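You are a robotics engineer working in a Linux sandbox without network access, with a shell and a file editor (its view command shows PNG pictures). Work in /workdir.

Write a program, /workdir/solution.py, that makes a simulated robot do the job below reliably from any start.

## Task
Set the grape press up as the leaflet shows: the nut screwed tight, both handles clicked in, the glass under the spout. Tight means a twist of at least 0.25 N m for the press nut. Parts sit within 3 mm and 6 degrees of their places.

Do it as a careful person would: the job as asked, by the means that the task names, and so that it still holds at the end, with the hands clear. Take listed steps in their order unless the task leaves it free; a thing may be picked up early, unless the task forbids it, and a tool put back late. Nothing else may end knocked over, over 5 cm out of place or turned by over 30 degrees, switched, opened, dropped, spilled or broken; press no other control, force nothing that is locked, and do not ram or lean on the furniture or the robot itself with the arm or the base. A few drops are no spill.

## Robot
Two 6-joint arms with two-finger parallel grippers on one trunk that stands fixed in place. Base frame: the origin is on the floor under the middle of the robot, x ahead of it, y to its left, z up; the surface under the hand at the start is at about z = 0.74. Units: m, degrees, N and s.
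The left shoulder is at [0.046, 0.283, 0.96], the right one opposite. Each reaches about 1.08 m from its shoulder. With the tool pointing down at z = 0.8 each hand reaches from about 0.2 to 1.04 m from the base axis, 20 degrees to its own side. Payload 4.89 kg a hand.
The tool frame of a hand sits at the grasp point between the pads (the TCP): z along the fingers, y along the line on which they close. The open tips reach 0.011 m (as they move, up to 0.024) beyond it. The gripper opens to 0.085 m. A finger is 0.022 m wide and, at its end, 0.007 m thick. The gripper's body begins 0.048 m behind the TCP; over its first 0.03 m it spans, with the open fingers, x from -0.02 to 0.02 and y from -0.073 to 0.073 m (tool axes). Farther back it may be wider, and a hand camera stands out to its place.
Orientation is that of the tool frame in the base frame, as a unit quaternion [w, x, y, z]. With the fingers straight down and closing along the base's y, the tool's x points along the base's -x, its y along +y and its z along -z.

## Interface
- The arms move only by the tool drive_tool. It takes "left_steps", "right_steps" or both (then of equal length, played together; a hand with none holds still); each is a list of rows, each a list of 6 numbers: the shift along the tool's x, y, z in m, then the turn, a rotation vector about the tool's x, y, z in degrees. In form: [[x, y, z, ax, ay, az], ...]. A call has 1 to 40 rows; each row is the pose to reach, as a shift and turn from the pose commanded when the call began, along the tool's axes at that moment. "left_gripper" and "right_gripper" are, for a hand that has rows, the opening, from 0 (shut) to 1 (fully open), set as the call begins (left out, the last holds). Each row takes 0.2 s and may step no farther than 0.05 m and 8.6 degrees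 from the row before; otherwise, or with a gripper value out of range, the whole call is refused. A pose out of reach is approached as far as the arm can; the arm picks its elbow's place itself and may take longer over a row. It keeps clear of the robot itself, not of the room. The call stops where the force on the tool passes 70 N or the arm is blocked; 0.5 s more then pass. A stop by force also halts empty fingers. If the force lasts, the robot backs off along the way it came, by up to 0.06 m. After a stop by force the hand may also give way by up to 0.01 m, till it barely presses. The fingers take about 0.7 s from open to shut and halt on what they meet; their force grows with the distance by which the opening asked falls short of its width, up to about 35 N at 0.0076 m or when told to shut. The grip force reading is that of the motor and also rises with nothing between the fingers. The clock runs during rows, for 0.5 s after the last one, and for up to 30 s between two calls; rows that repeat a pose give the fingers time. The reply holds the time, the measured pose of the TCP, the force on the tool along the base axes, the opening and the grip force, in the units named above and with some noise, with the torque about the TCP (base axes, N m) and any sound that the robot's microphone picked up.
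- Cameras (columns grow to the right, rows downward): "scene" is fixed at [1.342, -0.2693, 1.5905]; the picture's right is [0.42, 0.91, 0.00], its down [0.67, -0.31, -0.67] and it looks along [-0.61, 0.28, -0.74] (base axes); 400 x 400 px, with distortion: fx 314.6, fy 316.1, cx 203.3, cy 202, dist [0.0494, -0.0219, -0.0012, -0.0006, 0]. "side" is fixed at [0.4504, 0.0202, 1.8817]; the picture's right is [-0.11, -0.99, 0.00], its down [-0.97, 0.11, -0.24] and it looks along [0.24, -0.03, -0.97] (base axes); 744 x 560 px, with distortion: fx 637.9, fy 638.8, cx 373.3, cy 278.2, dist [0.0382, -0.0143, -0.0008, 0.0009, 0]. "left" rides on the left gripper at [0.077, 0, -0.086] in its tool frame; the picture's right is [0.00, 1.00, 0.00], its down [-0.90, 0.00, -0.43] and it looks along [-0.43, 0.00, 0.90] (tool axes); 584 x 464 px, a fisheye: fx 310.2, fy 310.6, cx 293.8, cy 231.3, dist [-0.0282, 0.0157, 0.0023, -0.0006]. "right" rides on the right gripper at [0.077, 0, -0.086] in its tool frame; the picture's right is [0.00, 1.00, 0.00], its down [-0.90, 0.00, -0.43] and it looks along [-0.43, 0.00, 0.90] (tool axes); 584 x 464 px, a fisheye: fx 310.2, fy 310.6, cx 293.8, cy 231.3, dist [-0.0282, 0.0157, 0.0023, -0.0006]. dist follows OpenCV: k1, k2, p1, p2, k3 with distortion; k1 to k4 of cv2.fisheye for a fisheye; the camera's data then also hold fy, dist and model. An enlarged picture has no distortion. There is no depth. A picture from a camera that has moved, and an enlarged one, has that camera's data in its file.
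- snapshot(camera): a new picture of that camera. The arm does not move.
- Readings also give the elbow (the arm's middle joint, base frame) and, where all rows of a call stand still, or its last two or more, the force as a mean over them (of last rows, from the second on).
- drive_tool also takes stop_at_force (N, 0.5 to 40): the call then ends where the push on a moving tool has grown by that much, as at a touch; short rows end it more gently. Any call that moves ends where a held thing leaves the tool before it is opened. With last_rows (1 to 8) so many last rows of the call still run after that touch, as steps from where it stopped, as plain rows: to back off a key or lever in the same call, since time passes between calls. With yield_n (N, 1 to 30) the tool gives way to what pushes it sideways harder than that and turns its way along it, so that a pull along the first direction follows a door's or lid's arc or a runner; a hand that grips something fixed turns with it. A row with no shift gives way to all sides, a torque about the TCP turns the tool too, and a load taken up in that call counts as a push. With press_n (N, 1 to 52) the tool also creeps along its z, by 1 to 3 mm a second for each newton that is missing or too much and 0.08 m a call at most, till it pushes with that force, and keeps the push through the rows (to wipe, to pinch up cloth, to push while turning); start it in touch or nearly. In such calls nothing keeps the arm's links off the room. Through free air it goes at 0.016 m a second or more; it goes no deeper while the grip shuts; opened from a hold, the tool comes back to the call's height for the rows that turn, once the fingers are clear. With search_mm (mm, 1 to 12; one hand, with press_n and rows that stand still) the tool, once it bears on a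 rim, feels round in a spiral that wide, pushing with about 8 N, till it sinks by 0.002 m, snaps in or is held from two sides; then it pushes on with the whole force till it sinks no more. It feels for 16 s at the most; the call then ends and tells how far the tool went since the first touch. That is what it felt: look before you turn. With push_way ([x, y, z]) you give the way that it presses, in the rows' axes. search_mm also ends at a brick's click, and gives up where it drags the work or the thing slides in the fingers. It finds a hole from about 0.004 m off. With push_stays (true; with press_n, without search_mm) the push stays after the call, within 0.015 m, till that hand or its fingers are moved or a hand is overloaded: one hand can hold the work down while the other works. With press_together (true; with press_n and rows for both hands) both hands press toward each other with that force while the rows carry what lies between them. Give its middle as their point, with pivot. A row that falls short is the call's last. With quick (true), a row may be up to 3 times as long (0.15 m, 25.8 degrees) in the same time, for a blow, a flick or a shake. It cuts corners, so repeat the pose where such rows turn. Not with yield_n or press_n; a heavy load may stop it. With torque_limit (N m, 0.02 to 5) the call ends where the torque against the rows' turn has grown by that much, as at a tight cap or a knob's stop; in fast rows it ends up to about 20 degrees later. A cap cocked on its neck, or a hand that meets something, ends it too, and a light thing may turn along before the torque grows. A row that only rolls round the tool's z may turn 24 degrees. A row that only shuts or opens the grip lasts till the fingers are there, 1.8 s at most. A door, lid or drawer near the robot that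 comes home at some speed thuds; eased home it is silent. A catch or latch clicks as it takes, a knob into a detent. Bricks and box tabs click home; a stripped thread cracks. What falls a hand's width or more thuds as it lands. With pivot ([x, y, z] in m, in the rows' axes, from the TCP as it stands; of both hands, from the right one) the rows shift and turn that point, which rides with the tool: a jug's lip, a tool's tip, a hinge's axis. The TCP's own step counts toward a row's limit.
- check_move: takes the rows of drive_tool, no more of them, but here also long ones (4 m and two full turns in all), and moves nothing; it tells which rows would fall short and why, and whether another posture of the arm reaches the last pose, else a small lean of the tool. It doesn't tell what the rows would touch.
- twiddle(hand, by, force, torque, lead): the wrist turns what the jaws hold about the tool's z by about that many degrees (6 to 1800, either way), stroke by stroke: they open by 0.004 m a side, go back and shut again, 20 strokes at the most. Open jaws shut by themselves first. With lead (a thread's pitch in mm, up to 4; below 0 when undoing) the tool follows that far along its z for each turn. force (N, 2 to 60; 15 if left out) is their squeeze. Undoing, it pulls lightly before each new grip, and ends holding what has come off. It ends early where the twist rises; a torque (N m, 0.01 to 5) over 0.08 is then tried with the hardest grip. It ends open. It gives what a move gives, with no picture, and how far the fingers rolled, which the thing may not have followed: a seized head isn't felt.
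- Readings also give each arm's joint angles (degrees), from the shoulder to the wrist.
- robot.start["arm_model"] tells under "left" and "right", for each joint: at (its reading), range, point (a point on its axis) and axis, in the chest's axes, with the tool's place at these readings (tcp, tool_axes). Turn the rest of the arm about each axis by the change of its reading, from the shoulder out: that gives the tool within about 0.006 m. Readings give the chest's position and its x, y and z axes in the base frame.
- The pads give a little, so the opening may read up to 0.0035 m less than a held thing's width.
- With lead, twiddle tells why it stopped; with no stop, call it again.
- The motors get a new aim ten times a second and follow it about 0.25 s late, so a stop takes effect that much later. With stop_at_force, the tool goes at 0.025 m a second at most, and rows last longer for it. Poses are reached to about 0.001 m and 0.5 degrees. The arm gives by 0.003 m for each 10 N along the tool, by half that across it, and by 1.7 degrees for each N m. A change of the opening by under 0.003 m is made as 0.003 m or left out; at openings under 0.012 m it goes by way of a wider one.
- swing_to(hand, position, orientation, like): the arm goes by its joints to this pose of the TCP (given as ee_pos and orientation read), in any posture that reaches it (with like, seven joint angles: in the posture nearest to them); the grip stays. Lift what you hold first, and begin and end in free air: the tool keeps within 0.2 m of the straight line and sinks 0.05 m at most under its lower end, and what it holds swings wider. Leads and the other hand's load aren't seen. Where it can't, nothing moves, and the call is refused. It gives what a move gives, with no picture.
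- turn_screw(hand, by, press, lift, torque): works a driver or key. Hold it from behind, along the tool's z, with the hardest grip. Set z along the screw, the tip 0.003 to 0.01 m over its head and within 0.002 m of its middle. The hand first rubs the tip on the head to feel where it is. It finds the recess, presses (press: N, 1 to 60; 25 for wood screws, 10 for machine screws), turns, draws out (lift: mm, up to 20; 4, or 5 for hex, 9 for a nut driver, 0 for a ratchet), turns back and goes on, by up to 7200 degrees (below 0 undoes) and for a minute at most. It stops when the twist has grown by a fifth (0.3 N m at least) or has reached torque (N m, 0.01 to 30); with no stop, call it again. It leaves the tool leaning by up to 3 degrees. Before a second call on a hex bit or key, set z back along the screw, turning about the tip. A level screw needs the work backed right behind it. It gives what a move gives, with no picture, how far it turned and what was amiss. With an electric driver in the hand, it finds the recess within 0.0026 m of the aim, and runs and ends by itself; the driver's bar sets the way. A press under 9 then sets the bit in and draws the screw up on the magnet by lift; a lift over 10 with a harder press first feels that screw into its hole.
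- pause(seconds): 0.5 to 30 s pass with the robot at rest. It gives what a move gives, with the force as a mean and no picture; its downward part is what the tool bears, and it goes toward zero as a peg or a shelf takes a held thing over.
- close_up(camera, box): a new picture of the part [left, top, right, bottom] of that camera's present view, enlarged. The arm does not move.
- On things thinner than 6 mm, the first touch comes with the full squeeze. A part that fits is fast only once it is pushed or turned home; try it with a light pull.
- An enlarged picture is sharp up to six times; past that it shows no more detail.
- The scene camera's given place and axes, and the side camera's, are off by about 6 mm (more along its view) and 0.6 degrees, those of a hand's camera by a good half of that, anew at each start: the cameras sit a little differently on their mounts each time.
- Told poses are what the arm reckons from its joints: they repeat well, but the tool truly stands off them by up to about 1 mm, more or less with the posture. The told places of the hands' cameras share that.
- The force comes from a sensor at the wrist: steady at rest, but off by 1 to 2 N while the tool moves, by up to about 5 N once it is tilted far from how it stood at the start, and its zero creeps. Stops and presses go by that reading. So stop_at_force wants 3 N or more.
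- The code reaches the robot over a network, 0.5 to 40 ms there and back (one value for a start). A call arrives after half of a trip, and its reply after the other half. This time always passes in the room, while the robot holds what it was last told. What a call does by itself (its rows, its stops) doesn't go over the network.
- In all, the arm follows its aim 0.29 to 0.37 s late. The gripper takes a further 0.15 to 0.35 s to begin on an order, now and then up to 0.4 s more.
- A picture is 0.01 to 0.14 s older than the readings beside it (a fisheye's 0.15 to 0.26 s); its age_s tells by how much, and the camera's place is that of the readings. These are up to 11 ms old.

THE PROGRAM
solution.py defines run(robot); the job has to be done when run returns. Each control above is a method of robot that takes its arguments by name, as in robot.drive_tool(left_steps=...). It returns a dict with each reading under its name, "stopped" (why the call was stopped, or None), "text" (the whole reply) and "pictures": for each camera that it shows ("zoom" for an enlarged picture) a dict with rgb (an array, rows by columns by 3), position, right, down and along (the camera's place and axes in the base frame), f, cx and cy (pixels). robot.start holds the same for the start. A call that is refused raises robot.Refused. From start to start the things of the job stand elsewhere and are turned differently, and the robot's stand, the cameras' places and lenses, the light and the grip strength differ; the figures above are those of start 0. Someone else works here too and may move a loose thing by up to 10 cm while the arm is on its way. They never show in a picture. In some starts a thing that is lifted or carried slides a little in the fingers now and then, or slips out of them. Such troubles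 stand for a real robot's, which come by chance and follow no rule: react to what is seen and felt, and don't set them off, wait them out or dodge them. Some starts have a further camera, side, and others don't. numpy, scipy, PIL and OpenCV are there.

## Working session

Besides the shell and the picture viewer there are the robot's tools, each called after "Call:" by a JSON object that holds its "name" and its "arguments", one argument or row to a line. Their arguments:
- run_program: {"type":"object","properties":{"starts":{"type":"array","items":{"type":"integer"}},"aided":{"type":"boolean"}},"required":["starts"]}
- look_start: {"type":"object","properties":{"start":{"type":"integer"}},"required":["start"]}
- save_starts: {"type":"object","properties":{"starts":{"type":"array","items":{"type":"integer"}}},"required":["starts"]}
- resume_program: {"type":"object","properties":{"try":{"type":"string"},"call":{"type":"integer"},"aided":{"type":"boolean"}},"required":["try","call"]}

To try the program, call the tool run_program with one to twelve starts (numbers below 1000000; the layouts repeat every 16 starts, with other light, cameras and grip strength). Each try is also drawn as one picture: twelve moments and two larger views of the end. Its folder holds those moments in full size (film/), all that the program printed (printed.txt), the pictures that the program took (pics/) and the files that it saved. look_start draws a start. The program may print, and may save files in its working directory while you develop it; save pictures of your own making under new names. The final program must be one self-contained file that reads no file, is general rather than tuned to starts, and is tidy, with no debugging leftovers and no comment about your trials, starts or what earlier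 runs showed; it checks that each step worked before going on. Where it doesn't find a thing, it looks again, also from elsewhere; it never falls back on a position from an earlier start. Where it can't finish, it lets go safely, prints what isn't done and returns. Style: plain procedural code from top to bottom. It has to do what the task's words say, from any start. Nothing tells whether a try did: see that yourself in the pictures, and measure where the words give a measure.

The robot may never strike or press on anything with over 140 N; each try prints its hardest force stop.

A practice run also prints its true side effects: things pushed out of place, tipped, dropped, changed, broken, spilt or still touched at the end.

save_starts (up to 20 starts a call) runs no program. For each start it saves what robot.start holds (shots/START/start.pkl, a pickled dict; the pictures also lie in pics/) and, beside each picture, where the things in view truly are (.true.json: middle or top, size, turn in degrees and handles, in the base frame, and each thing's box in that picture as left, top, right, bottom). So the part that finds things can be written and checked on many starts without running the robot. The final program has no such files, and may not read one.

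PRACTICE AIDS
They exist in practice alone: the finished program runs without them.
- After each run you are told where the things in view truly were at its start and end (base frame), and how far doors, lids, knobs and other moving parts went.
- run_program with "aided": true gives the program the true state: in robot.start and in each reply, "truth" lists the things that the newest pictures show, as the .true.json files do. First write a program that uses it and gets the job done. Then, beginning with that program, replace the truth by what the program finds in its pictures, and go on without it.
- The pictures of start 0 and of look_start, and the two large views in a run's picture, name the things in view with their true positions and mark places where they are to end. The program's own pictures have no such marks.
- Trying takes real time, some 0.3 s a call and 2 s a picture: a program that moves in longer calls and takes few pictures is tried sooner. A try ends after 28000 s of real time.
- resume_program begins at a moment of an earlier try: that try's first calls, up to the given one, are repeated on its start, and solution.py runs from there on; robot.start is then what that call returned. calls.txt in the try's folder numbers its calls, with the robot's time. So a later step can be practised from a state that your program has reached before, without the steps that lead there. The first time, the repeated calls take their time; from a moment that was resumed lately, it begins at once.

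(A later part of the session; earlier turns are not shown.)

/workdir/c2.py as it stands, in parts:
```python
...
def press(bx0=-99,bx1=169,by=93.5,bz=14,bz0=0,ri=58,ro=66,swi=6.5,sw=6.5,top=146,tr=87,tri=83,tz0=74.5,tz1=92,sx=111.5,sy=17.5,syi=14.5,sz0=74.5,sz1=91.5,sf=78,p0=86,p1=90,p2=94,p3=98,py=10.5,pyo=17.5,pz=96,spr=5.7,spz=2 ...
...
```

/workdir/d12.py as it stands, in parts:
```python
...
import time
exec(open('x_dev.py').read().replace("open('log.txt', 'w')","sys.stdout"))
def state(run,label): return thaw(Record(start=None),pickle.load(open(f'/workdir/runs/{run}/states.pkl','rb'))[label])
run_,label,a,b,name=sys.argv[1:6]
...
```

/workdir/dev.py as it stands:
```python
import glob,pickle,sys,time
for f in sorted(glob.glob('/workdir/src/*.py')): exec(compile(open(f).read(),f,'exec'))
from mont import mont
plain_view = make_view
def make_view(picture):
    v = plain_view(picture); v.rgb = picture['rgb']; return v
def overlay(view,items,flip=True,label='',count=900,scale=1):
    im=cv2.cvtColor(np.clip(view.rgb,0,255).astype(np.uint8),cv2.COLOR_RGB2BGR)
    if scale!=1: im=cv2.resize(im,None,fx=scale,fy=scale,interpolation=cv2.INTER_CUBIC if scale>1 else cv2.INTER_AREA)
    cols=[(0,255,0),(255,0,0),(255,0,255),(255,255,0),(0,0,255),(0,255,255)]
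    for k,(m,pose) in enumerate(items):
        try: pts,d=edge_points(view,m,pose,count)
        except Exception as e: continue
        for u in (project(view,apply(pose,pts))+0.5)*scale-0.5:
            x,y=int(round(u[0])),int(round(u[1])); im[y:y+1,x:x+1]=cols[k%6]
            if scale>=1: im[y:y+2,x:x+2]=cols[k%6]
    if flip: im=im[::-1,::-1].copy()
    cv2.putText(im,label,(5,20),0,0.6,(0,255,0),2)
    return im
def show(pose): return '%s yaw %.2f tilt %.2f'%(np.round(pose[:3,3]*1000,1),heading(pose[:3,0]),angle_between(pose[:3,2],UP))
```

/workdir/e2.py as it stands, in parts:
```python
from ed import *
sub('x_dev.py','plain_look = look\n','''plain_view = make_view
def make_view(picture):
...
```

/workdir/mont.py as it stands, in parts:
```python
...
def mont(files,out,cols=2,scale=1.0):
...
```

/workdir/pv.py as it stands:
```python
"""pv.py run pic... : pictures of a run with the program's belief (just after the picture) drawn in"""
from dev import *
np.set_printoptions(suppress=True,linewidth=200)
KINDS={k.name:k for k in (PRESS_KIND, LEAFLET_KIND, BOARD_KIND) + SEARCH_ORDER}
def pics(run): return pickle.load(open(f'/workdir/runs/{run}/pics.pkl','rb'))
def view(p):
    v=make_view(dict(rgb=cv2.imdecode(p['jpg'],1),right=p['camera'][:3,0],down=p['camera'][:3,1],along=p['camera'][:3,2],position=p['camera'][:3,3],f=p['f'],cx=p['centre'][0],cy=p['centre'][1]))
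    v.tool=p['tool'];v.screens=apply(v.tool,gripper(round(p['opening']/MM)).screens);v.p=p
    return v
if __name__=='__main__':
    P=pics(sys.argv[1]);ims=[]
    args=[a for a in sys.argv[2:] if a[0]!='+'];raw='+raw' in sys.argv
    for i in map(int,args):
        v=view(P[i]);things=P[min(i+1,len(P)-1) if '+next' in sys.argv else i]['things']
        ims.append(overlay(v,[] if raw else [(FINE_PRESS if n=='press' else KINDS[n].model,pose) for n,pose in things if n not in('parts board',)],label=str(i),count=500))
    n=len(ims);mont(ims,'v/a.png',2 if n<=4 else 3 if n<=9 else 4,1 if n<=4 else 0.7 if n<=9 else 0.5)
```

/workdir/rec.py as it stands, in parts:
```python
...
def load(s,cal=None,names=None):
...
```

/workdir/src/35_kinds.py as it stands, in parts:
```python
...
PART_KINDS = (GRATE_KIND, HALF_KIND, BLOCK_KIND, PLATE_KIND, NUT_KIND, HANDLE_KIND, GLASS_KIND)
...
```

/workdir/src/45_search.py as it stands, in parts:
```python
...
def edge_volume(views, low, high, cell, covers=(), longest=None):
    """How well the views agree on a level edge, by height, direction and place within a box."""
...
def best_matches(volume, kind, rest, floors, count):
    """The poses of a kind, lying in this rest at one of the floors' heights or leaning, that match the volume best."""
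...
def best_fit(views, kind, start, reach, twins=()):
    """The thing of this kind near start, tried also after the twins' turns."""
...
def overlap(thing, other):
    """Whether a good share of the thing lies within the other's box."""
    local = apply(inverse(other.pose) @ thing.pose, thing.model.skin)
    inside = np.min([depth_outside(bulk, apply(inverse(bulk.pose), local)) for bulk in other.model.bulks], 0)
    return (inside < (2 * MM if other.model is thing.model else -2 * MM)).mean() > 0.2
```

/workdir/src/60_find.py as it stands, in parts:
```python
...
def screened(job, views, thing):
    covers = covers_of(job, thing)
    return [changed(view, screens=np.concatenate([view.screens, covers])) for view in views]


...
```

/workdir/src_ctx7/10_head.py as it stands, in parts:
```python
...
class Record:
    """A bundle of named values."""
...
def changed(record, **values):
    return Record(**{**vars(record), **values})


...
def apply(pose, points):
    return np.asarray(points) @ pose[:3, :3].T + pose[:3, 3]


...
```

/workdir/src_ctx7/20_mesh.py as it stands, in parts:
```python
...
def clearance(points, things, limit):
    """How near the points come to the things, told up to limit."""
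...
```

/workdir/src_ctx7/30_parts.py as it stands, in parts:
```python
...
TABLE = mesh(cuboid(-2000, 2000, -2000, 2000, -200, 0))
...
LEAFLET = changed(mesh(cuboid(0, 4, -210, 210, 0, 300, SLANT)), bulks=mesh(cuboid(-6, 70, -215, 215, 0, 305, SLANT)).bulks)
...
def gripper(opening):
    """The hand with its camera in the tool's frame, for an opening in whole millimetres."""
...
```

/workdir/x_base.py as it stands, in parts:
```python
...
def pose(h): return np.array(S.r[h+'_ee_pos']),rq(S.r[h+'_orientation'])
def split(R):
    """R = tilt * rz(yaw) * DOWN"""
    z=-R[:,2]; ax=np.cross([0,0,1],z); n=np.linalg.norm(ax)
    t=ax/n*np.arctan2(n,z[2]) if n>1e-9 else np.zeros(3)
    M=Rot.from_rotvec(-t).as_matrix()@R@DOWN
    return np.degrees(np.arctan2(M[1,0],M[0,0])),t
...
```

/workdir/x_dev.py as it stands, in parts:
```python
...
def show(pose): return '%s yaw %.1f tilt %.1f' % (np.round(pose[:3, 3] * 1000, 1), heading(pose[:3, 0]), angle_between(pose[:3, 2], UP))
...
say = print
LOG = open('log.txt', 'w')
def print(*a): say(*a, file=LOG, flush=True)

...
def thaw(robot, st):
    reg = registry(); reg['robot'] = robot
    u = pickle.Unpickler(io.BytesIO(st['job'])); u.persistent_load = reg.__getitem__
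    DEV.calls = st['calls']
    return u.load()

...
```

```bash
cd /workdir && awk '/HARNESS drops thrust/{f=1} f' runs/024_start51/log.txt | cut -c1-170 | grep -v "^   (pic.*t=[0-9]*) $" | head -75; python pv.py 024_start51 157 158 159 160 189 190 +next
```

```text
HARNESS drops thrust plate [-39.9  -0.4 262.7] yaw 79.9 tilt 0.2
   [353 drive_tool:  | ['heard: thud']]
Setback: harness drop
== STATE setback2 call 353 t 764.8 real 891 cpu 192
press [1.6 0.2 0.7 0.0 0.0 -0.1] [0.67 0.68 0.71]
press [-0.1 0.1 0.5 0.0 -0.0 -0.1] [0.57 0.63]
refit thrust plate [628.2 136.  930.8] yaw -90.0 tilt 177.0 0.17 [0.14 0.2 ]
refit notched block [602.2 138.7 914.2] yaw 90.0 tilt 6.4 0.11 [0.05 0.19]
refit notched block [655.6 125.1 914.7] yaw -90.7 tilt 5.8 0.41 [0.37 0.45]
refit notched block [630.3 163.  895.7] yaw 175.7 tilt 3.2 0.32 [0.26 0.38]
refit notched block [629.2 112.  903. ] yaw 179.7 tilt 1.9 0.13 [0.11 0.15]
refit half round board [629.5 133.  869.5] yaw 89.4 tilt 4.5 0.5 [0.09 0.68]
refit half round board [630.8 133.4 870.8] yaw -92.4 tilt 3.2 0.57 [0.37 0.61]
SITS half round board [ 1.5  0.3 -0.2] 3.7
SITS notched block [ 9.3 -1.9 -0.1] 5.8
press [-0.2 -0.4 0.0 -0.0 -0.0 -0.1] [0.66 0.63 0.59 0.6 ]
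refit thrust plate [630.6 135.3 930.6] yaw -93.1 tilt 170.0 0.19 [0.14 0.15 0.18 0.21]
refit notched block [603.3 135.8 912.9] yaw 89.4 tilt 4.6 0.1 [0.04 0.05 0.15 0.17]
refit notched block [656.  121.2 915.8] yaw -90.7 tilt 0.3 0.74 [0.67 0.69 0.75 0.8 ]
refit notched block [629.1 163.5 898.1] yaw 180.0 tilt 9.0 0.22 [0.12 0.16 0.24 0.28]
refit notched block [630.4 107.2 899.6] yaw 179.5 tilt 22.7 0.28 [0.21 0.22 0.24 0.29]
refit half round board [630.4 133.1 868.6] yaw 90.3 tilt 2.4 0.49 [0.15 0.28 0.37 0.66]
refit half round board [630.5 133.  871. ] yaw -91.0 tilt 1.0 0.54 [0.17 0.38 0.63 0.68]
SITS half round board [ 1.6  0.3 -0.1] 1.2
SITS half round board [ 2.   0.5 -1. ] 2.7
SITS notched block [12.9 -1.2  0.9] 0.3
The notched block isn't in its place.
The notched block isn't in its place.
The notched block isn't in its place.
The notched block isn't in its place.
The thrust plate isn't in its place.
press [0.2 0.5 0.0 0.1 0.1 0.1] [0.66 0.54]
refit grate [629.4  43.1 818.3] yaw -88.2 tilt 2.6 0.54 [0.37 0.69]
SITS grate [-0.4 -0.3 -0.8] 3.4
found on the press notched block [603.7 121.6 915.5] yaw 89.6 tilt 0.2 0.79
hold -0.99 1.23 0.012 0.0 [[-0.966, 0.0, -0.259, 0.015], [0.0, 1.0, 0.0, 0.0], [0.259, 0.0, -0.966, 0.021]]
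before taking [-0.0 0.1 -0.3 1.0 0.1 0.1] 0.95
grip 0.018 0.1 30.3 [1.8 0.2 3.8]
   (pic 164 call 390 t=873) TRUE held off (tool axes) [ 0.4 -0.3  1.8] tilt 1 (thought 1)
in hand [0.0 0.0 0.2 -0.0 0.1 0.6] 0.83 
   (pic 165 call 392 t=879) TRUE held off (tool axes) [0.7 0.  1.4] tilt 1 (thought 0)
in hand [0.0 0.0 0.1 0.0 0.2 -0.2] 0.86 
put down notched block [545.4 381.5 763. ] yaw 0.0 tilt 0.2
== STATE open9x call 397 t 889.4 real 1125 cpu 312
found notched block [473.1 359.2 789. ] yaw 82.2 tilt 86.7 0.51
found notched block [437.1 400.9 751.2] yaw -1.1 tilt 22.2 0.5
refit notched block [601.7 121.9 914.3] yaw 89.3 tilt 0.3 0.76 [0.64 0.87]
holds right 76 38
hold -2.15 2.5 0.012 0.0 [[1.0, -0.0, 0.0, 0.03], [-0.0, -1.0, 0.0, 0.0], [0.0, -0.0, -1.0, 0.024]]
before taking [-0.1 0.1 0.1 -0.2 0.1 -0.1] 0.87
grip 0.018 0.1 31.5 [-0.6 -0.1 -0.8]
   (pic 173 call 416 t=935) TRUE held off (tool axes) [-0.4 -1.  -0.2] tilt 0 (thought 1)
in hand [-0.3 -0.0 -0.2 0.0 -0.3 0.7] 0.81 
   (pic 174 call 418 t=940) TRUE held off (tool axes) [-0.8  0.2 -0.4] tilt 0 (thought 0)
in hand [-0.2 0.0 -0.1 0.0 0.0 -0.3] 0.86 
   (pic 175 call 419 t=940) TRUE held off (tool axes) [-0.6  0.2 -0.4] tilt 0 (thought 0)
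press [-1.5 -0.5 -0.9 -0.1 -0.1 0.3] [0.64]
   (pic 176 call 423 t=946) TRUE held off (tool axes) [-1.1 -0.  -0.3] tilt 0 (thought 0)
in hand [-0.1 0.1 0.0 0.0 -0.1 0.0] 0.87 
   (pic 177 call 424 t=946) TRUE held off (tool axes) [-1.  -0.1 -0.3] tilt 0 (thought 0)
press [0.5 -0.2 -0.2 -0.0 -0.1 -0.0] [0.61]
Setback: the notched block doesn't go in
== STATE setback3 call 426 t 951.6 real 1179 cpu 327
   (pic 178 call 427 t=952) TRUE held off (tool axes) [-0.8  0.7 -0.7] tilt 1 (thought 0)
in hand [-0.0 0.0 0.1 0.0 -0.1 -0.2] 0.86 
   (pic 179 call 429 t=955) TRUE held off (tool axes) [-1.3  0.4 -0.4] tilt 0 (thought 0)
in hand [-0.1 -0.1 0.1 -0.0 0.1 0.2] 0.89 
put down notched block [ 545.1 -147.3  760.9] yaw 179.9 tilt 0.2
press [-0.3 0.3 -0.4 0.0 0.2 -0.0] [0.65 0.65 0.58]
press [-0.2 0.2 0.5 -0.0 0.0 -0.2] [0.58 0.57]
refit half round board [628.3 133.5 868.3] yaw 90.0 tilt 1.6 0.47 [0.41 0.52]
refit half round board [629.5 133.2 869.3] yaw -91.1 tilt 0.6 0.44 [0.3  0.49]
SITS half round board [ 1.5 -0.6 -0.6] 1.7
press [0.1 -0.2 -0.2 0.0 -0.0 0.1] [0.48 0.58 0.59 0.59]
refit half round board [628.2 133.  869. ] yaw 89.8 tilt 0.9 0.5 [0.3  0.44 0.56 0.56]
```

View /workdir/v/a.png

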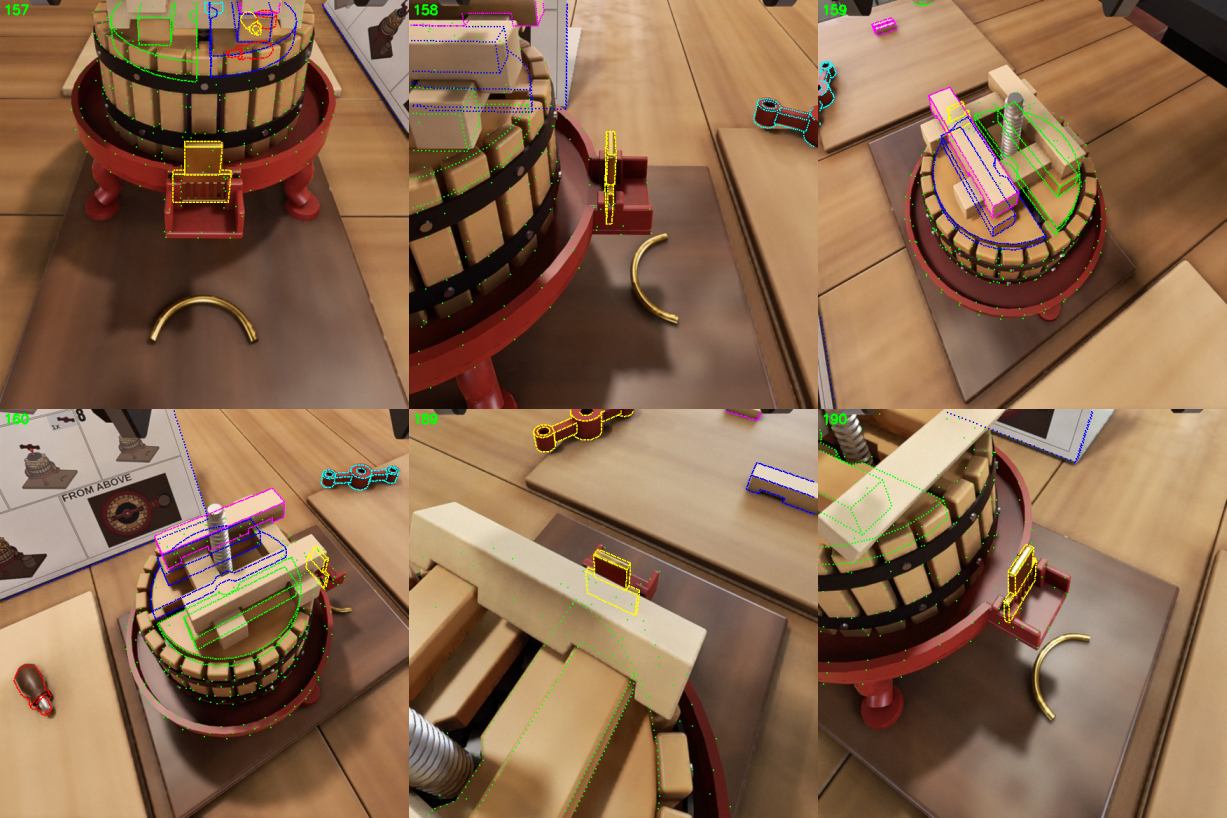

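```bash
cd /workdir && cat > d16.py <<'E'
"""d16.py RUN label a kind : search on the press offline with the 4 views from pic a on"""
from pv import *
exec(open('x_dev.py').read().replace("open('log.txt', 'w')","sys.stdout"))
def state(run,label): return thaw(Record(start=None),pickle.load(open(f'/workdir/runs/{run}/states.pkl','rb'))[label])
run_,label,a,name=sys.argv[1:5];a=int(a)
job=state(run_,label);P=pics(run_);views=[view(P[i]) for i in range(a,a+4)]
things=list(P[a]['things'])
for t in job.things:
    if t.kind:
        m=[i for i,(n,p) in enumerate(things) if n==t.kind.name];t.pose=things.pop(m[0])[1] if m else None
kind=[k for k in PART_KINDS if k.name.startswith(name)][0]
for t in P[a]['truth']:
    if t['name'].endswith(kind.name.split()[-1]) and 'parts' not in t['name']: print(t['name'],t['centre'],t['yaw'],t['tilt'])
place=job.press.pose[:3,3];t0=time.time()
volume = edge_volume(views, place + (-0.12, -0.12, 0.08), place + (0.12, 0.12, 0.26), 0.002)
sights = screened(job, views, changed(job.press))
known = [thing for thing in job.things if thing.pose is not None and thing.model is not TABLE]
for rest in kind.rests:
  for m in best_matches(volume,kind,rest,place[2] + np.arange(0.08, 0.21, 0.005),12):
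    f=best_fit(sights,kind,m,0.004);print(show(m),'->',show(f.pose),round(f.support,2),[o.kind.name for o in known if overlap(f,o)])
print(time.time()-t0)
mont([overlay(v,[]) for v in views[:4]],'v/a.png',2,0.8)
E
python d16.py 024_start51 setback3 191 notched;  python d16.py 024_start51 setback3 159 notched
```

```text
notched block [0.629, 0.087, 0.898] 0.0 33
notched block [0.629, 0.15, 0.902] 180.0 0
notched block [0.545, 0.381, 0.761] 1.0 0
notched block [0.546, -0.147, 0.761] -180.0 0
[629.4 150.  898.2] yaw 0.0 tilt 0.0 -> [628.7 149.6 901. ] yaw -0.4 tilt 1.4 0.71 []
[629.4  82.  893.2] yaw 0.0 tilt 0.0 -> [628.2  86.1 897.7] yaw -0.3 tilt 31.8 0.75 []
[639.4 132.  918.2] yaw 0.0 tilt 0.0 -> [639.6 131.3 922.4] yaw -0.6 tilt 0.9 0.28 []
[595.4  60.  933.2] yaw 0.0 tilt 0.0 -> [597.2  60.  935.8] yaw 0.3 tilt 5.7 0.24 []
[609.4  48.  953.2] yaw 0.0 tilt 0.0 -> [609.1  44.3 961.9] yaw 1.5 tilt 17.7 0.16 []
[613.4  36.  948.2] yaw 173.3 tilt 0.0 -> [612.5  37.8 948.1] yaw 177.8 tilt 4.8 0.16 []
[627.4  90.  878.2] yaw 177.2 tilt 0.0 -> [632.1  88.9 885.6] yaw 172.6 tilt 20.9 0.36 []
[641.4  68.  918.2] yaw 177.2 tilt 0.0 -> [644.5  67.7 919.2] yaw -179.7 tilt 5.3 0.22 []
[649.4 124.  928.2] yaw 0.0 tilt 0.0 -> [649.8 126.1 928. ] yaw 1.7 tilt 2.6 0.23 []
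[661.4 148.  898.2] yaw 177.2 tilt 0.0 -> [660.3 149.4 900.7] yaw 179.8 tilt 1.3 0.17 []
[623.4 104.  933.2] yaw 0.0 tilt 0.0 -> [624.  102.9 935.7] yaw -1.3 tilt 20.2 0.19 []
[703.4  64.  953.2] yaw 86.7 tilt 0.0 -> [703.8  63.2 955.1] yaw 87.6 tilt 6.3 0.23 []
1.600914716720581
notched block [0.63, 0.094, 0.902] 0.0 0
notched block [0.63, 0.15, 0.902] 180.0 0
notched block [0.656, 0.122, 0.915] -90.0 0
notched block [0.603, 0.122, 0.915] -90.0 0
[656.8 120.4 914.5] yaw 86.7 tilt 0.0 -> [656.4 121.  915.6] yaw 89.4 tilt 0.3 0.79 ['notched block']
[602.8 122.4 914.5] yaw 90.6 tilt 0.0 -> [603.6 121.6 915.4] yaw 89.6 tilt 0.2 0.78 []
[562.8 188.4 954.5] yaw 0.0 tilt 0.0 -> [563.8 189.4 956.1] yaw -3.1 tilt 2.2 0.15 []
[662.8 162.4 939.5] yaw 90.6 tilt 0.0 -> [662.5 161.3 942. ] yaw 90.4 tilt 3.1 0.23 []
[662.8 102.4 934.5] yaw 86.7 tilt 0.0 -> [660.6 101.1 935.6] yaw 90.0 tilt 2.4 0.24 []
[708.8  96.4 869.5] yaw 90.6 tilt 0.0 -> [707.7  95.8 872.7] yaw 91.4 tilt 4.7 0.26 []
[616.8 124.4 939.5] yaw 90.6 tilt 0.0 -> [617.7 125.2 939.7] yaw 89.8 tilt 7.8 0.22 []
[648.8 126.4 884.5] yaw 90.6 tilt 0.0 -> [647.  125.4 885.8] yaw 90.5 tilt 9.4 0.2 ['half round board']
[558.8  98.4 939.5] yaw 177.2 tilt 0.0 -> [561.1  96.3 941.9] yaw 179.5 tilt 11.6 0.15 []
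[666.8 246.4 954.5] yaw 3.9 tilt 0.0 -> [664.9 247.1 955. ] yaw 0.5 tilt 3.4 0.15 []
[654.8  82.4 914.5] yaw 86.7 tilt 0.0 -> [655.8  83.5 915.1] yaw 89.4 tilt 1.6 0.2 ['notched block']
[622.8  70.4 949.5] yaw 90.6 tilt 0.0 -> [620.9  72.2 950. ] yaw 89.5 tilt 20.7 0.15 []
1.5380682945251465
```

```bash
cd /workdir && awk '/HARNESS drops/{f=1} f' runs/024_start61/log.txt | cut -c1-170 | head -32; python d16.py 024_start61 setback1 42 grate | head -3; python pv.py 024_start61 36 37 40 42 43 44 +raw
```

```text
HARNESS drops grate [105.8   0.4 178.7] yaw 0.0 tilt 0.3
   [78 drive_tool:  | ['heard: thud']]
Setback: harness drop
== STATE setback1 call 78 t 184.4 real 275 cpu 52
   (pic 33 call 80 t=187) 
   (pic 34 call 82 t=191) 
   (pic 35 call 84 t=194) 
press [-0.0 -0.2 -0.4 -0.1 0.0 -0.0] [0.68 0.67 0.68]
   (pic 36 call 86 t=198) 
   (pic 37 call 88 t=202) 
press [-0.0 0.2 0.5 -0.0 -0.0 0.1] [0.63 0.69]
refit grate [625.2  42.  814. ] yaw -85.3 tilt 8.1 0.24 [0.14 0.29]
   (pic 38 call 90 t=205) 
   (pic 39 call 92 t=208) 
   (pic 40 call 94 t=212) 
   (pic 41 call 96 t=217) 
press [0.1 0.1 0.0 0.0 -0.1 0.2] [0.62 0.71 0.56 0.49]
refit grate [632.6  39.4 817.2] yaw -100.2 tilt 1.5 0.24 [0.15 0.17 0.24 0.31]
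The grate isn't in its place.
   (pic 42 call 98 t=219) 
   (pic 43 call 100 t=223) 
   (pic 44 call 102 t=226) 
   (pic 45 call 104 t=230) 
   (pic 46 call 106 t=252) 
   (pic 47 call 108 t=254) 
   (pic 48 call 110 t=256) 
   (pic 49 call 112 t=258) 
found grate [ 780.8 -192.2  756.1] yaw 89.2 tilt 101.3 0.63
   (pic 50 call 114 t=268) 
   (pic 51 call 116 t=273) 
refit grate [ 776.6 -196.6  757. ] yaw 90.8 tilt 101.9 0.28 [0.18 0.37]
   (pic 52 call 118 t=276) 
brass grate [0.628, 0.03, 0.84] -90.0 12
[605.5 197.4 881.6] yaw -78.1 tilt 90.0 -> [610.1 196.1 882.9] yaw 179.7 tilt 90.5 0.3 []
[609.2 120.2 926.6] yaw 41.5 tilt 90.0 -> [610.4 124.4 923.6] yaw 136.1 tilt 92.7 0.34 []Traceback (most recent call last):
  File "/workdir/d16.py", line 20, in <module>
    f=best_fit(sights,kind,m,0.004);print(show(m),'->',show(f.pose),round(f.support,2),[o.kind.name for o in known if overlap(f,o)])
                                    ~~~~~^^^^^^^^^^^^^^^^^^^^^^^^^^^^^^^^^^^^^^^^^^^^^^^^^^^^^^^^^^^^^^^^^^^^^^^^^^^^^^^^^^^^^^^^^^^
  File "<string>", line 10, in print
BrokenPipeError: [Errno 32] Broken pipe
Exception ignored on flushing sys.stdout:
BrokenPipeError: [Errno 32] Broken pipe
```

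View /workdir/v/a.png

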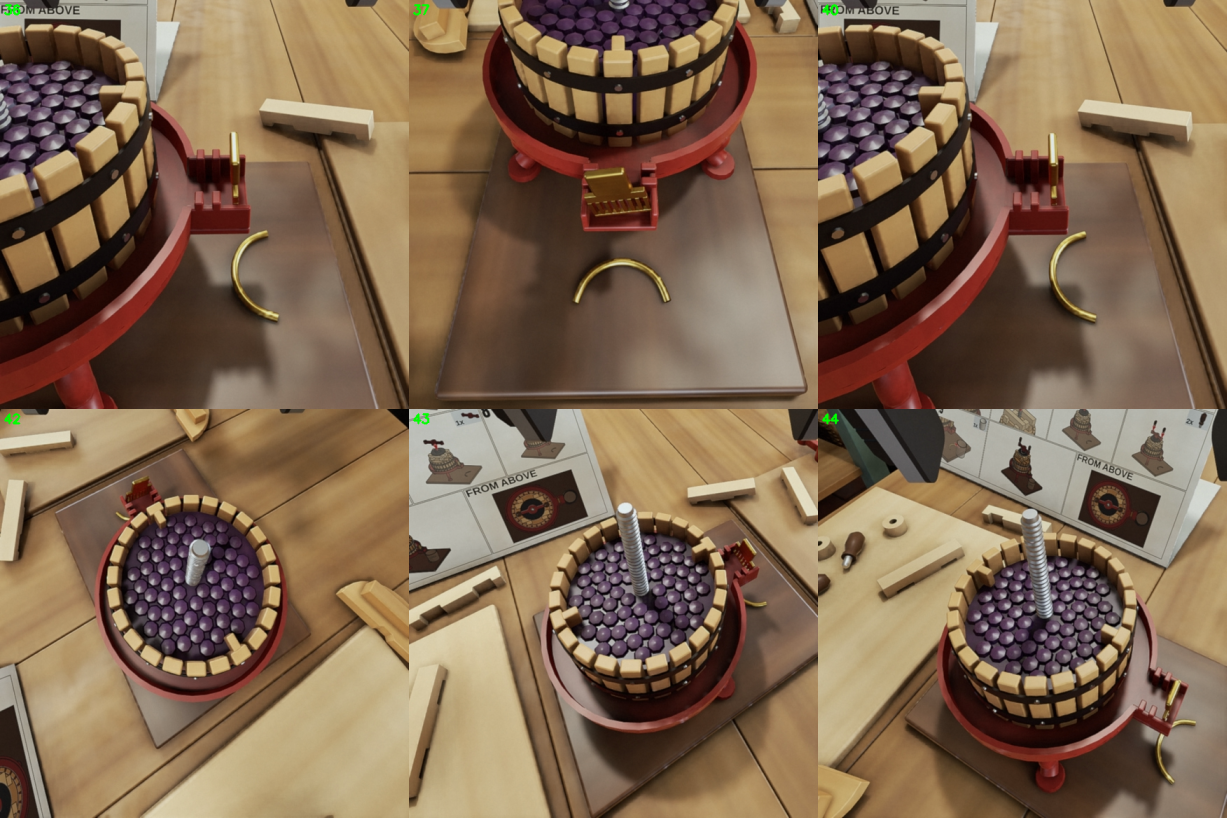

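```bash
cd /workdir && awk '/STATE bearings/{f=1} f' runs/024_start57/log.txt | cut -c1-190 | grep -v "^   (pic.*t=[0-9]*) $" | head -52; echo ......; awk '/HARNESS drops glass/{f=1} f' runs/024_start57/log.txt | cut -c1-190 | grep -v "^   (pic.*t=[0-9]*) $" | grep -v "^press\|handle\|grate" | head -50; python - <<'E'
import pickle
P=pickle.load(open('runs/024_start57/pics.pkl','rb'));last=None
for i,p in enumerate(P):
    for t in p['truth'] or []:
        if 'leaflet' in t['name']:
            if t['centre']!=last: print(i,p['call'],t['centre'],t['yaw'])
            last=t['centre'];seen=i
E
```

```text
== STATE bearings call 64 t 117.1 real 235 cpu 54
refit grate [ 677.9 -407.7  751. ] yaw 90.8 tilt 1.6 0.5 [0.42 0.59]
holds right 22 13
hold 0.27 0.0 0.012 0.0 [[-1.0, 0.0, 0.0, 0.0], [0.0, 1.0, 0.0, 0.0], [0.0, 0.0, -1.0, 0.048]]
before taking [-0.3 -0.4 0.6 -0.8 1.2 -0.6] 0.57
grip 0.018 -0.1 22.9 [ 0.4 -0.1  0.7]
   (pic 32 call 75 t=173) TRUE held off (tool axes) [-0.1  0.   0.6] tilt 0 (thought 1)
in hand [-0.0 0.1 0.1 0.1 -0.8 -0.9] 0.73 
   [76 drive_tool: stopped in row 18 (right hand): the held thing left the tool | ['heard: thud']]
Setback: the grate has slipped out of the fingers
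== STATE setback1 call 76 t 177.4 real 261 cpu 55
press [-0.1 -0.2 0.0 -0.1 -0.0 0.1] [0.62 0.65 0.62]
found grate [ 680.2 -231.4  752.9] yaw 94.6 tilt 88.9 0.8
refit grate [ 680.8 -231.3  753.3] yaw 51.9 tilt 89.4 0.58 [0.56 0.6 ]
holds right 5 13
holds left 5 3
hold -3.32 3.0 0.012 0.0 [[0.0, -0.0, -1.0, 0.024], [0.0, -1.0, 0.0, 0.0], [-1.0, -0.0, 0.0, 0.008]]
before taking [0.1 0.1 -0.4 -0.7 0.3 -0.8] 0.8
grip 0.0 0.1 13.3 [ 0.6 -0.5  3.3]
Setback: the fingers didn't get round the grate
== STATE setback2 call 109 t 265.0 real 335 cpu 81
refit grate [ 680.7 -230.8  753.9] yaw 55.5 tilt 93.0 0.62 [0.56 0.67]
holds right 5 13
holds left 5 3
hold -4.09 3.0 0.012 0.0 [[0.0, 0.0, -1.0, 0.024], [-0.0, 1.0, 0.0, 0.0], [1.0, 0.0, 0.0, 0.008]]
before taking [-0.1 -0.1 -1.5 2.5 -4.0 0.4] 0.73
grip 0.0 -0.1 12.7 [-0.3 -0.3  2.8]
Setback: the fingers didn't get round the grate
== STATE setback3 call 120 t 290.3 real 348 cpu 83
refit grate [ 684.1 -236.2  751.4] yaw -113.5 tilt 82.5 0.25 [0.23 0.26]
found grate [ 684.8 -239.   753.1] yaw 83.6 tilt 88.0 0.69
refit grate [ 685.5 -238.8  753.1] yaw -5.7 tilt 89.2 0.64 [0.59 0.68]
holds right 5 13
holds left 3 3
hold -5.78 4.8 0.012 0.0 [[0.707, 0.0, -0.707, 0.024], [-0.0, 1.0, 0.0, 0.0], [0.707, 0.0, 0.707, -0.001]]
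before taking [-0.3 -0.2 -0.1 0.2 0.7 1.1] 0.65
grip 0.0 -0.0 13.4 [0.2 0.3 3.6]
Setback: the fingers didn't get round the grate
== STATE setback4 call 143 t 341.5 real 398 cpu 93
refit grate [ 690.3 -248.3  752.3] yaw -119.2 tilt 84.4 0.46 [0.45 0.47]
holds right 0 13
holds left 0 3
refit grate [ 691.  -249.2  753.3] yaw -107.7 tilt 89.0 0.56 [0.49 0.62]
holds right 0 13
holds left 0 3
drag grate [-0.023 -0.039  0.   ] [ 706.  -237.5  779.9] yaw -175.8 tilt 180.0
found grate [ 668.6 -287.8  751.6] yaw 77.9 tilt 85.4 0.76
refit grate [ 669.3 -288.2  752.6] yaw 36.7 tilt 87.9 0.7 [0.63 0.74]
holds right 6 13
holds left 0 3
hold -4.67 4.2 0.012 0.0 [[-0.5, -0.0, -0.866, 0.026], [0.0, -1.0, 0.0, 0.0], [-0.866, -0.0, 0.5, 0.005]]
before taking [0.1 -0.1 -0.8 1.2 -0.5 1.2] 0.79
......
HARNESS drops glass [178.2   0.3  83.7] yaw 180.0 tilt 0.3
Setback: harness drop
== STATE setback14 call 1097 t 2530.7 real 2041 cpu 511
refit glass [ 678.1 -144.6  756.4] yaw -91.0 tilt 2.7 0.2 [0.12 0.26]
refit glass [ 679.2 -143.5  756.4] yaw -90.1 tilt 3.2 0.17 [0.11 0.14 0.15 0.27]
The glass isn't in its place.
found glass [ 678.6 -194.9  752.1] yaw 6.7 tilt 2.9 0.55
refit glass [ 678.9 -194.1  753.4] yaw 3.8 tilt 3.6 0.44 [0.4  0.44]
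holds right 125 52
hold 0.41 0.0 0.012 0.0 [[-1.0, 0.0, 0.0, 0.0], [0.0, 1.0, 0.0, 0.0], [0.0, 0.0, -1.0, 0.051]]
before taking [0.1 1.8 -0.6 3.9 0.1 1.5] 0.56
grip 0.0533 -0.1 22.4 [ 0.4 -0.2  0.5]
   (pic 417 call 1149 t=2627) TRUE held off (tool axes) [0.  0.4 0.7] tilt 2 (thought 0)
in hand [0.2 0.3 0.3 0.2 -0.5 0.0] 0.42  [-2.3 0.3 1.6 -0.0 -2.2 -0.1] 0.49 [-2.4 0.3 1.7 -0.0 -2.3 -0.1] 0.49
   (pic 418 call 1151 t=2630) TRUE held off (tool axes) [-0.7  0.4  0. ] tilt 3 (thought 1)
in hand [-0.0 0.1 0.0 0.0 -0.2 -0.1] 0.4  [-3.5 -0.0 2.0 -0.2 -2.4 -0.1] 0.49 [-3.8 -0.1 2.1 -0.2 -2.6 -0.1] 0.49
   (pic 419 call 1152 t=2630) TRUE held off (tool axes) [-0.8  0.2  0. ] tilt 3 (thought 1)
   (pic 420 call 1154 t=2633) TRUE held off (tool axes) [-0.9  0.2 -0.5] tilt 3 (thought 1)
in hand [-0.1 0.2 -0.1 -0.1 -0.1 0.0] 0.41  [-2.6 0.0 1.4 -0.2 -1.7 -0.0] 0.5 [-10.9 -0.1 2.8 -0.0 -8.5 -0.1] 0.44
   (pic 421 call 1155 t=2633) TRUE held off (tool axes) [-0.8  0.1 -0.4] tilt 3 (thought 1)
touch 1.2 [0.8 0.1 0.4]
slid [133.2   0.6  16.8] yaw -179.9 tilt 0.5 [ 0.8 -0.4  0.7]
refit glass [ 677.7 -144.7  756. ] yaw 88.5 tilt 6.0 0.55 [0.51 0.57]
SITS glass [-0.2 -0.2  2.3] 5.7
refit glass [ 677.8 -144.7  755.8] yaw 86.1 tilt 6.0 0.56 [0.51 0.54 0.54 0.57]
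SITS glass [-0.1 -0.1  2.3] 5.7
The glass isn't in its place.
Setback: a part has to be set again
== STATE setback15 call 1174 t 2660.1 real 2135 cpu 531
refit glass [ 677.6 -144.9  756.1] yaw 78.6 tilt 5.8 0.48 [0.47 0.48]
holds right 54 52
hold 0.3 0.0 0.012 0.0 [[1.0, -0.0, 0.0, 0.0], [-0.0, -1.0, 0.0, 0.0], [0.0, -0.0, -1.0, 0.051]]
before taking [0.4 0.2 -0.4 0.2 -0.3 2.7] 0.61
grip 0.052 0.1 22.3 [ 0.9 -0.9 -0.1]
   (pic 438 call 1198 t=2708) TRUE held off (tool axes) [14.7 -1.2 -3.7] tilt 29 (thought 6)
in hand [0.0 0.0 -0.0 0.1 0.0 0.1] 0.1 [1.8 0.0 -6.8 0.0 -4.1 -0.1] 0.13 [-3.2 -0.1 5.0 -0.0 -10.7 -0.1] 0.14
Setback: the glass doesn't lift well
== STATE setback16 call 1201 t 2713.9 real 2169 cpu 536
Traceback (most recent call last):
  File "solution.py", line 2098, in run
    script(job)
    ~~~~~~^^^^^
  File "solution.py", line 2118, in script
    work(job)
    ~~~~^^^^^
  File "solution.py", line 2011, in work
    recover(job)
    ~~~~~~~^^^^^
  File "solution.py", line 1989, in recover
    audit(arm)
2 8 [0.958, 0.083, 0.873] -90.0
29 66 [0.55, -0.366, 0.561] 0.0
33 78 [0.958, 0.083, 0.873] -90.0
44 100 [0.55, -0.366, 0.561] 0.0
44 100 [0.958, 0.083, 0.873] -90.0
45 102 [0.55, -0.366, 0.561] 0.0
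46 105 [0.958, 0.083, 0.873] -90.0
47 111 [0.55, -0.366, 0.561] 0.0
48 113 [0.958, 0.083, 0.873] -90.0
48 113 [0.55, -0.366, 0.561] 0.0
49 116 [0.958, 0.083, 0.873] -90.0
50 122 [0.55, -0.366, 0.561] 0.0
51 124 [0.958, 0.083, 0.873] -90.0
51 124 [0.55, -0.366, 0.561] 0.0
54 130 [0.958, 0.083, 0.873] -90.0
56 134 [0.55, -0.366, 0.561] 0.0
56 134 [0.958, 0.083, 0.873] -90.0
57 136 [0.55, -0.366, 0.561] 0.0
58 139 [0.958, 0.083, 0.873] -90.0
59 145 [0.55, -0.366, 0.561] 0.0
59 145 [0.958, 0.083, 0.873] -90.0
60 147 [0.55, -0.366, 0.561] 0.0
61 150 [0.958, 0.083, 0.873] -90.0
61 150 [0.55, -0.366, 0.561] 0.0
62 152 [0.958, 0.083, 0.873] -90.0
67 168 [0.55, -0.366, 0.561] 0.0
68 170 [0.958, 0.083, 0.873] -90.0
69 173 [0.55, -0.366, 0.561] 0.0
72 183 [0.958, 0.083, 0.873] -90.0
73 187 [0.55, -0.366, 0.561] 0.0
73 187 [0.958, 0.083, 0.873] -90.0
90 231 [0.55, -0.366, 0.561] 0.0
94 244 [0.958, 0.083, 0.873] -90.0
129 325 [0.55, -0.366, 0.561] 0.0
130 327 [0.958, 0.083, 0.873] -90.0
131 329 [0.55, -0.366, 0.561] 0.0
131 329 [0.958, 0.083, 0.873] -90.0
132 333 [0.55, -0.366, 0.561] 0.0
132 333 [0.958, 0.083, 0.873] -90.0
158 391 [0.55, -0.366, 0.561] 0.0
163 404 [0.958, 0.083, 0.873] -90.0
165 408 [0.55, -0.366, 0.561] 0.0
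169 418 [0.958, 0.083, 0.873] -90.0
180 445 [0.978, 0.077, 0.873] -94.0
221 535 [0.999, 0.08, 0.873] -99.0
273 673 [0.55, -0.366, 0.561] 0.0
274 680 [0.999, 0.08, 0.873] -99.0
284 704 [0.55, -0.366, 0.561] 0.0
288 714 [0.999, 0.08, 0.873] -99.0
316 784 [0.55, -0.366, 0.561] 0.0
318 790 [0.999, 0.08, 0.873] -99.0
389 1086 [0.55, -0.366, 0.561] 0.0
395 1103 [0.999, 0.08, 0.873] -99.0
414 1141 [0.55, -0.366, 0.561] 0.0
414 1141 [0.999, 0.08, 0.873] -99.0
416 1145 [0.55, -0.366, 0.561] 0.0
416 1145 [0.999, 0.08, 0.873] -99.0
417 1149 [0.55, -0.366, 0.561] 0.0
417 1149 [0.999, 0.08, 0.873] -99.0
418 1151 [0.55, -0.366, 0.561] 0.0
419 1152 [0.999, 0.08, 0.873] -99.0
419 1152 [0.55, -0.366, 0.561] 0.0
420 1154 [0.999, 0.08, 0.873] -99.0
421 1155 [0.55, -0.366, 0.561] 0.0
421 1155 [0.999, 0.08, 0.873] -99.0
```

```bash
cd /workdir && awk '/pic 160 /{f=1} /pic 222 /{f=0} f' runs/024_start57/log.txt | cut -c1-150 | grep -v "^in hand\|^press\|TRUE" | awk '/^   \(pic/{printf "%s ", $2"@"$4; next} {print}' ; python pv.py 024_start57 415 421 422 423 +next
```

```text
160@395 before taking [0.2 -0.1 -0.5 -0.1 0.2 0.0] 0.95
grip 0.018 0.0 22.2 [ 0.1 -0.4  1. ]
   [398 drive_tool: stopped in row 7 (right hand): the held thing left the tool | []]
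Setback: the notched block has slipped out of the fingers
== STATE setback8 call 398 t 966.6 real 1058 cpu 285
161@400 162@402 163@404 164@406 found notched block [ 652.  -314.3  760. ] yaw -59.3 tilt 1.0 0.79
165@408 166@410 refit notched block [ 652.4 -314.3  760.9] yaw -59.2 tilt 0.2 0.76 [0.76 0.77]
holds right 208 36
hold -2.15 2.5 0.012 0.0 [[-1.0, 0.0, 0.0, 0.03], [0.0, 1.0, 0.0, 0.0], [0.0, 0.0, -1.0, 0.024]]
167@412 before taking [0.0 0.1 0.1 -0.1 0.3 -0.0] 0.94
grip 0.018 0.0 22.7 [ 0.4 -0.1  0.9]
touch 0.3 [ 0.2 -0.4  1.9]
173@428 174@430 refit notched block [678.8  13.1 902.1] yaw -0.4 tilt 0.5 0.8 [0.71 0.83]
refit notched block [679.1 -43.5 902.3] yaw 2.6 tilt 1.2 0.38 [0.27 0.47]
refit half round board [679.1 -14.2 869.6] yaw 90.0 tilt 1.5 0.52 [0.46 0.6 ]
refit half round board [678.8 -14.4 870.5] yaw -89.8 tilt 0.9 0.57 [0.47 0.66]
SITS half round board [-0.1 -0.3  0.1] 0.8
SITS half round board [0.  0.1 0.3] 1.3
SITS notched block [-0.4 -0.6  0.2] 0.4
175@432 176@434 177@436 178@438 refit notched block [678.7  12.9 901.8] yaw -0.3 tilt 0.4 0.78 [0.69 0.72 0.75 0.82]
refit notched block [679.1 -43.8 901.8] yaw 2.2 tilt 0.5 0.49 [0.33 0.47 0.48 0.63]
refit half round board [679.1 -14.6 869.7] yaw 90.2 tilt 0.3 0.49 [0.33 0.47 0.47 0.56]
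refit half round board [678.9 -14.8 869.9] yaw -90.0 tilt 0.7 0.59 [0.45 0.49 0.66 0.69]
SITS half round board [ 0.1 -0.2 -0.1] 0.6
SITS half round board [ 0.3 -0.  -0.1] 0.5
SITS notched block [ 2.3 -0.1  0.1] 2.4
SITS notched block [-0.5 -0.7  0. ] 0.4
== STATE open7 call 438 t 1049.0 real 1140 cpu 305
179@443 180@445 refit notched block [925.4 213.  794.6] yaw 49.1 tilt 55.4 0.22 [0.11 0.24]
181@447 182@449 183@451 184@453 found notched block [780.7  -6.8 795.4] yaw -89.5 tilt 119.5 0.58
185@455 186@457 refit notched block [776.  -10.7 795.3] yaw -95.4 tilt 54.0 0.06 [0.05 0.06]
187@459 188@461 189@463 190@465 found notched block [831.5 215.  785.4] yaw 132.1 tilt 72.4 0.6
191@467 192@469 refit notched block [831.  219.5 789.5] yaw 133.1 tilt 69.0 0.08 [0.05 0.09]
193@471 194@473 195@475 196@477 found notched block [1020.9  475.5  758.4] yaw 81.9 tilt 23.3 0.47
197@479 198@481 refit notched block [776.4 315.9 760.6] yaw 7.8 tilt 1.0 0.89 [0.83 0.94]
holds left 88 34
hold -1.98 2.5 0.012 0.0 [[-1.0, 0.0, 0.0, 0.03], [0.0, 1.0, 0.0, 0.0], [0.0, 0.0, -1.0, 0.024]]
199@483 before taking [-0.0 0.0 -0.3 1.0 0.1 -0.0] 0.98
grip 0.018 0.1 22.3 [ 0.7 -0.5  1. ]
Setback: the notched block doesn't go in
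== STATE setback9 call 497 t 1176.0 real 1236 cpu 341
put down notched block [616.9 210.3 761.1] yaw -0.1 tilt 0.2
207@507 208@509 209@511 210@513 211@515 refit notched block [679.1  12.8 901.7] yaw -0.3 tilt 0.1 0.75 [0.69 0.82]
refit notched block [679.6 -44.5 901.5] yaw 2.6 tilt 0.4 0.45 [0.42 0.45]
refit half round board [679.5 -14.5 869.6] yaw 90.1 tilt 0.4 0.66 [0.62 0.69]
refit half round board [679.5 -14.7 869.6] yaw -90.0 tilt 0.6 0.75 [0.69 0.69]
SITS half round board [ 0.1 -0.1 -0. ] 0.5
SITS half round board [ 0.  -0.1  0. ] 0.3
SITS notched block [ 2.8 -0.1 -0. ] 2.7
SITS notched block [-0.5 -0.7  0.1] 0.2
212@517 213@519 refit grate [ 679.7 -106.6  817.8] yaw -90.0 tilt 0.5 0.62 [0.54 0.67]
SITS grate [-0.6  0.  -0.2] 0.5
214@521 215@523 refit notched block [1020.5  476.9  756.5] yaw 81.2 tilt 27.3 0.19 [0.09 0.23]
216@525 217@527 218@529 219@531 found notched block [945.  280.8 741.6] yaw 176.7 tilt 20.1 0.59
220@533 221@535 refit notched block [947.7 281.8 743.6] yaw 178.3 tilt 21.4 0.27 [0.08 0.39]
```

View /workdir/v/a.png

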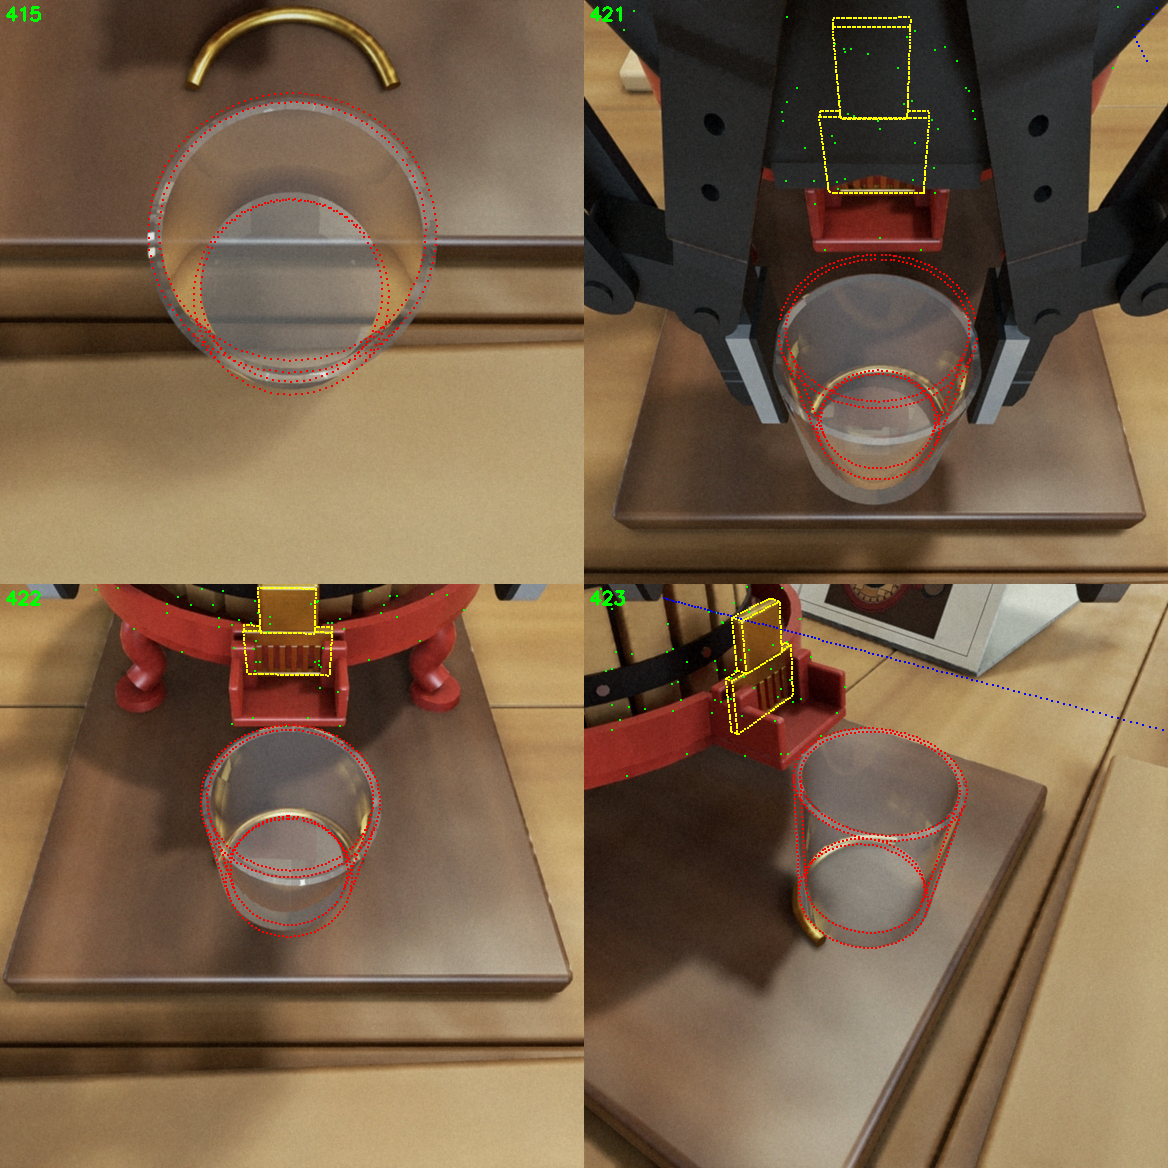

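```bash
cd /workdir && grep "found leaflet" runs/024_start57/log.txt; sed -n '440,447p' runs/024_start57/calls.txt | cut -c1-200; cat > d17.py <<'E'
from pv import *
P=pics('024_start57')
for i in (178,179,180,219,220,221):
    p=P[i];L=[pose for n,pose in p['things'] if n=='leaflet'][0]
    print(i,p['hand'],p['tool'][:3,3].round(3),p['tool'][:3,2].round(2),p['tool'][:3,0].round(2),'clear',round(clearance(apply(p['tool'],gripper(85).skin),[Record(model=LEAFLET,pose=L)],0.2),3),[ (t['centre'],t['yaw'],t['size']) for t in p['truth'] if t['name']=='press leaflet'])
E
python d17.py; python pv.py 024_start57 179 180 220 221 
```

```text
found leaflet [949.9 115.3 739.1] yaw -0.5 tilt 0.0 0.54
found leaflet [862.  -27.7 739.4] yaw -0.1 tilt 0.1 0.47
440 1058.4 s drive_tool
441 1062.7 s drive_tool
442 1064.0 s drive_tool
443 1064.0 s close_up
444 1067.1 s drive_tool
445 1067.1 s close_up
446 1071.2 s drive_tool
447 1071.2 s close_up
178 right [0.68  0.012 1.018] [-0.31  0.01 -0.95] [ 0.95 -0.   -0.31] clear 0.198 [([0.958, 0.083, 0.873], -90.0, [0.42, 0.193, 0.265])]
179 left [0.901 0.23  0.902] [ 0.47 -0.27 -0.84] [-0.73  0.42 -0.54] clear 0.041 [([0.958, 0.083, 0.873], -90.0, [0.42, 0.193, 0.265])]
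180 left [0.928 0.245 0.903] [-0.   -0.55 -0.84] [ 0.    0.84 -0.55] clear 0.042 [([0.978, 0.077, 0.873], -94.0, [0.42, 0.193, 0.265])]
219 left [0.916 0.546 1.004] [ 0.17  0.   -0.98] [-0.98 -0.   -0.17] clear 0.2 []
220 left [0.918 0.296 0.853] [ 0.47 -0.27 -0.84] [-0.73  0.42 -0.54] clear 0.058 [([0.978, 0.077, 0.873], -94.0, [0.42, 0.193, 0.265])]
221 left [0.944 0.281 0.858] [ 0.16  0.27 -0.95] [-0.47 -0.82 -0.31] clear 0.026 [([0.999, 0.08, 0.873], -99.0, [0.42, 0.193, 0.265])]
```

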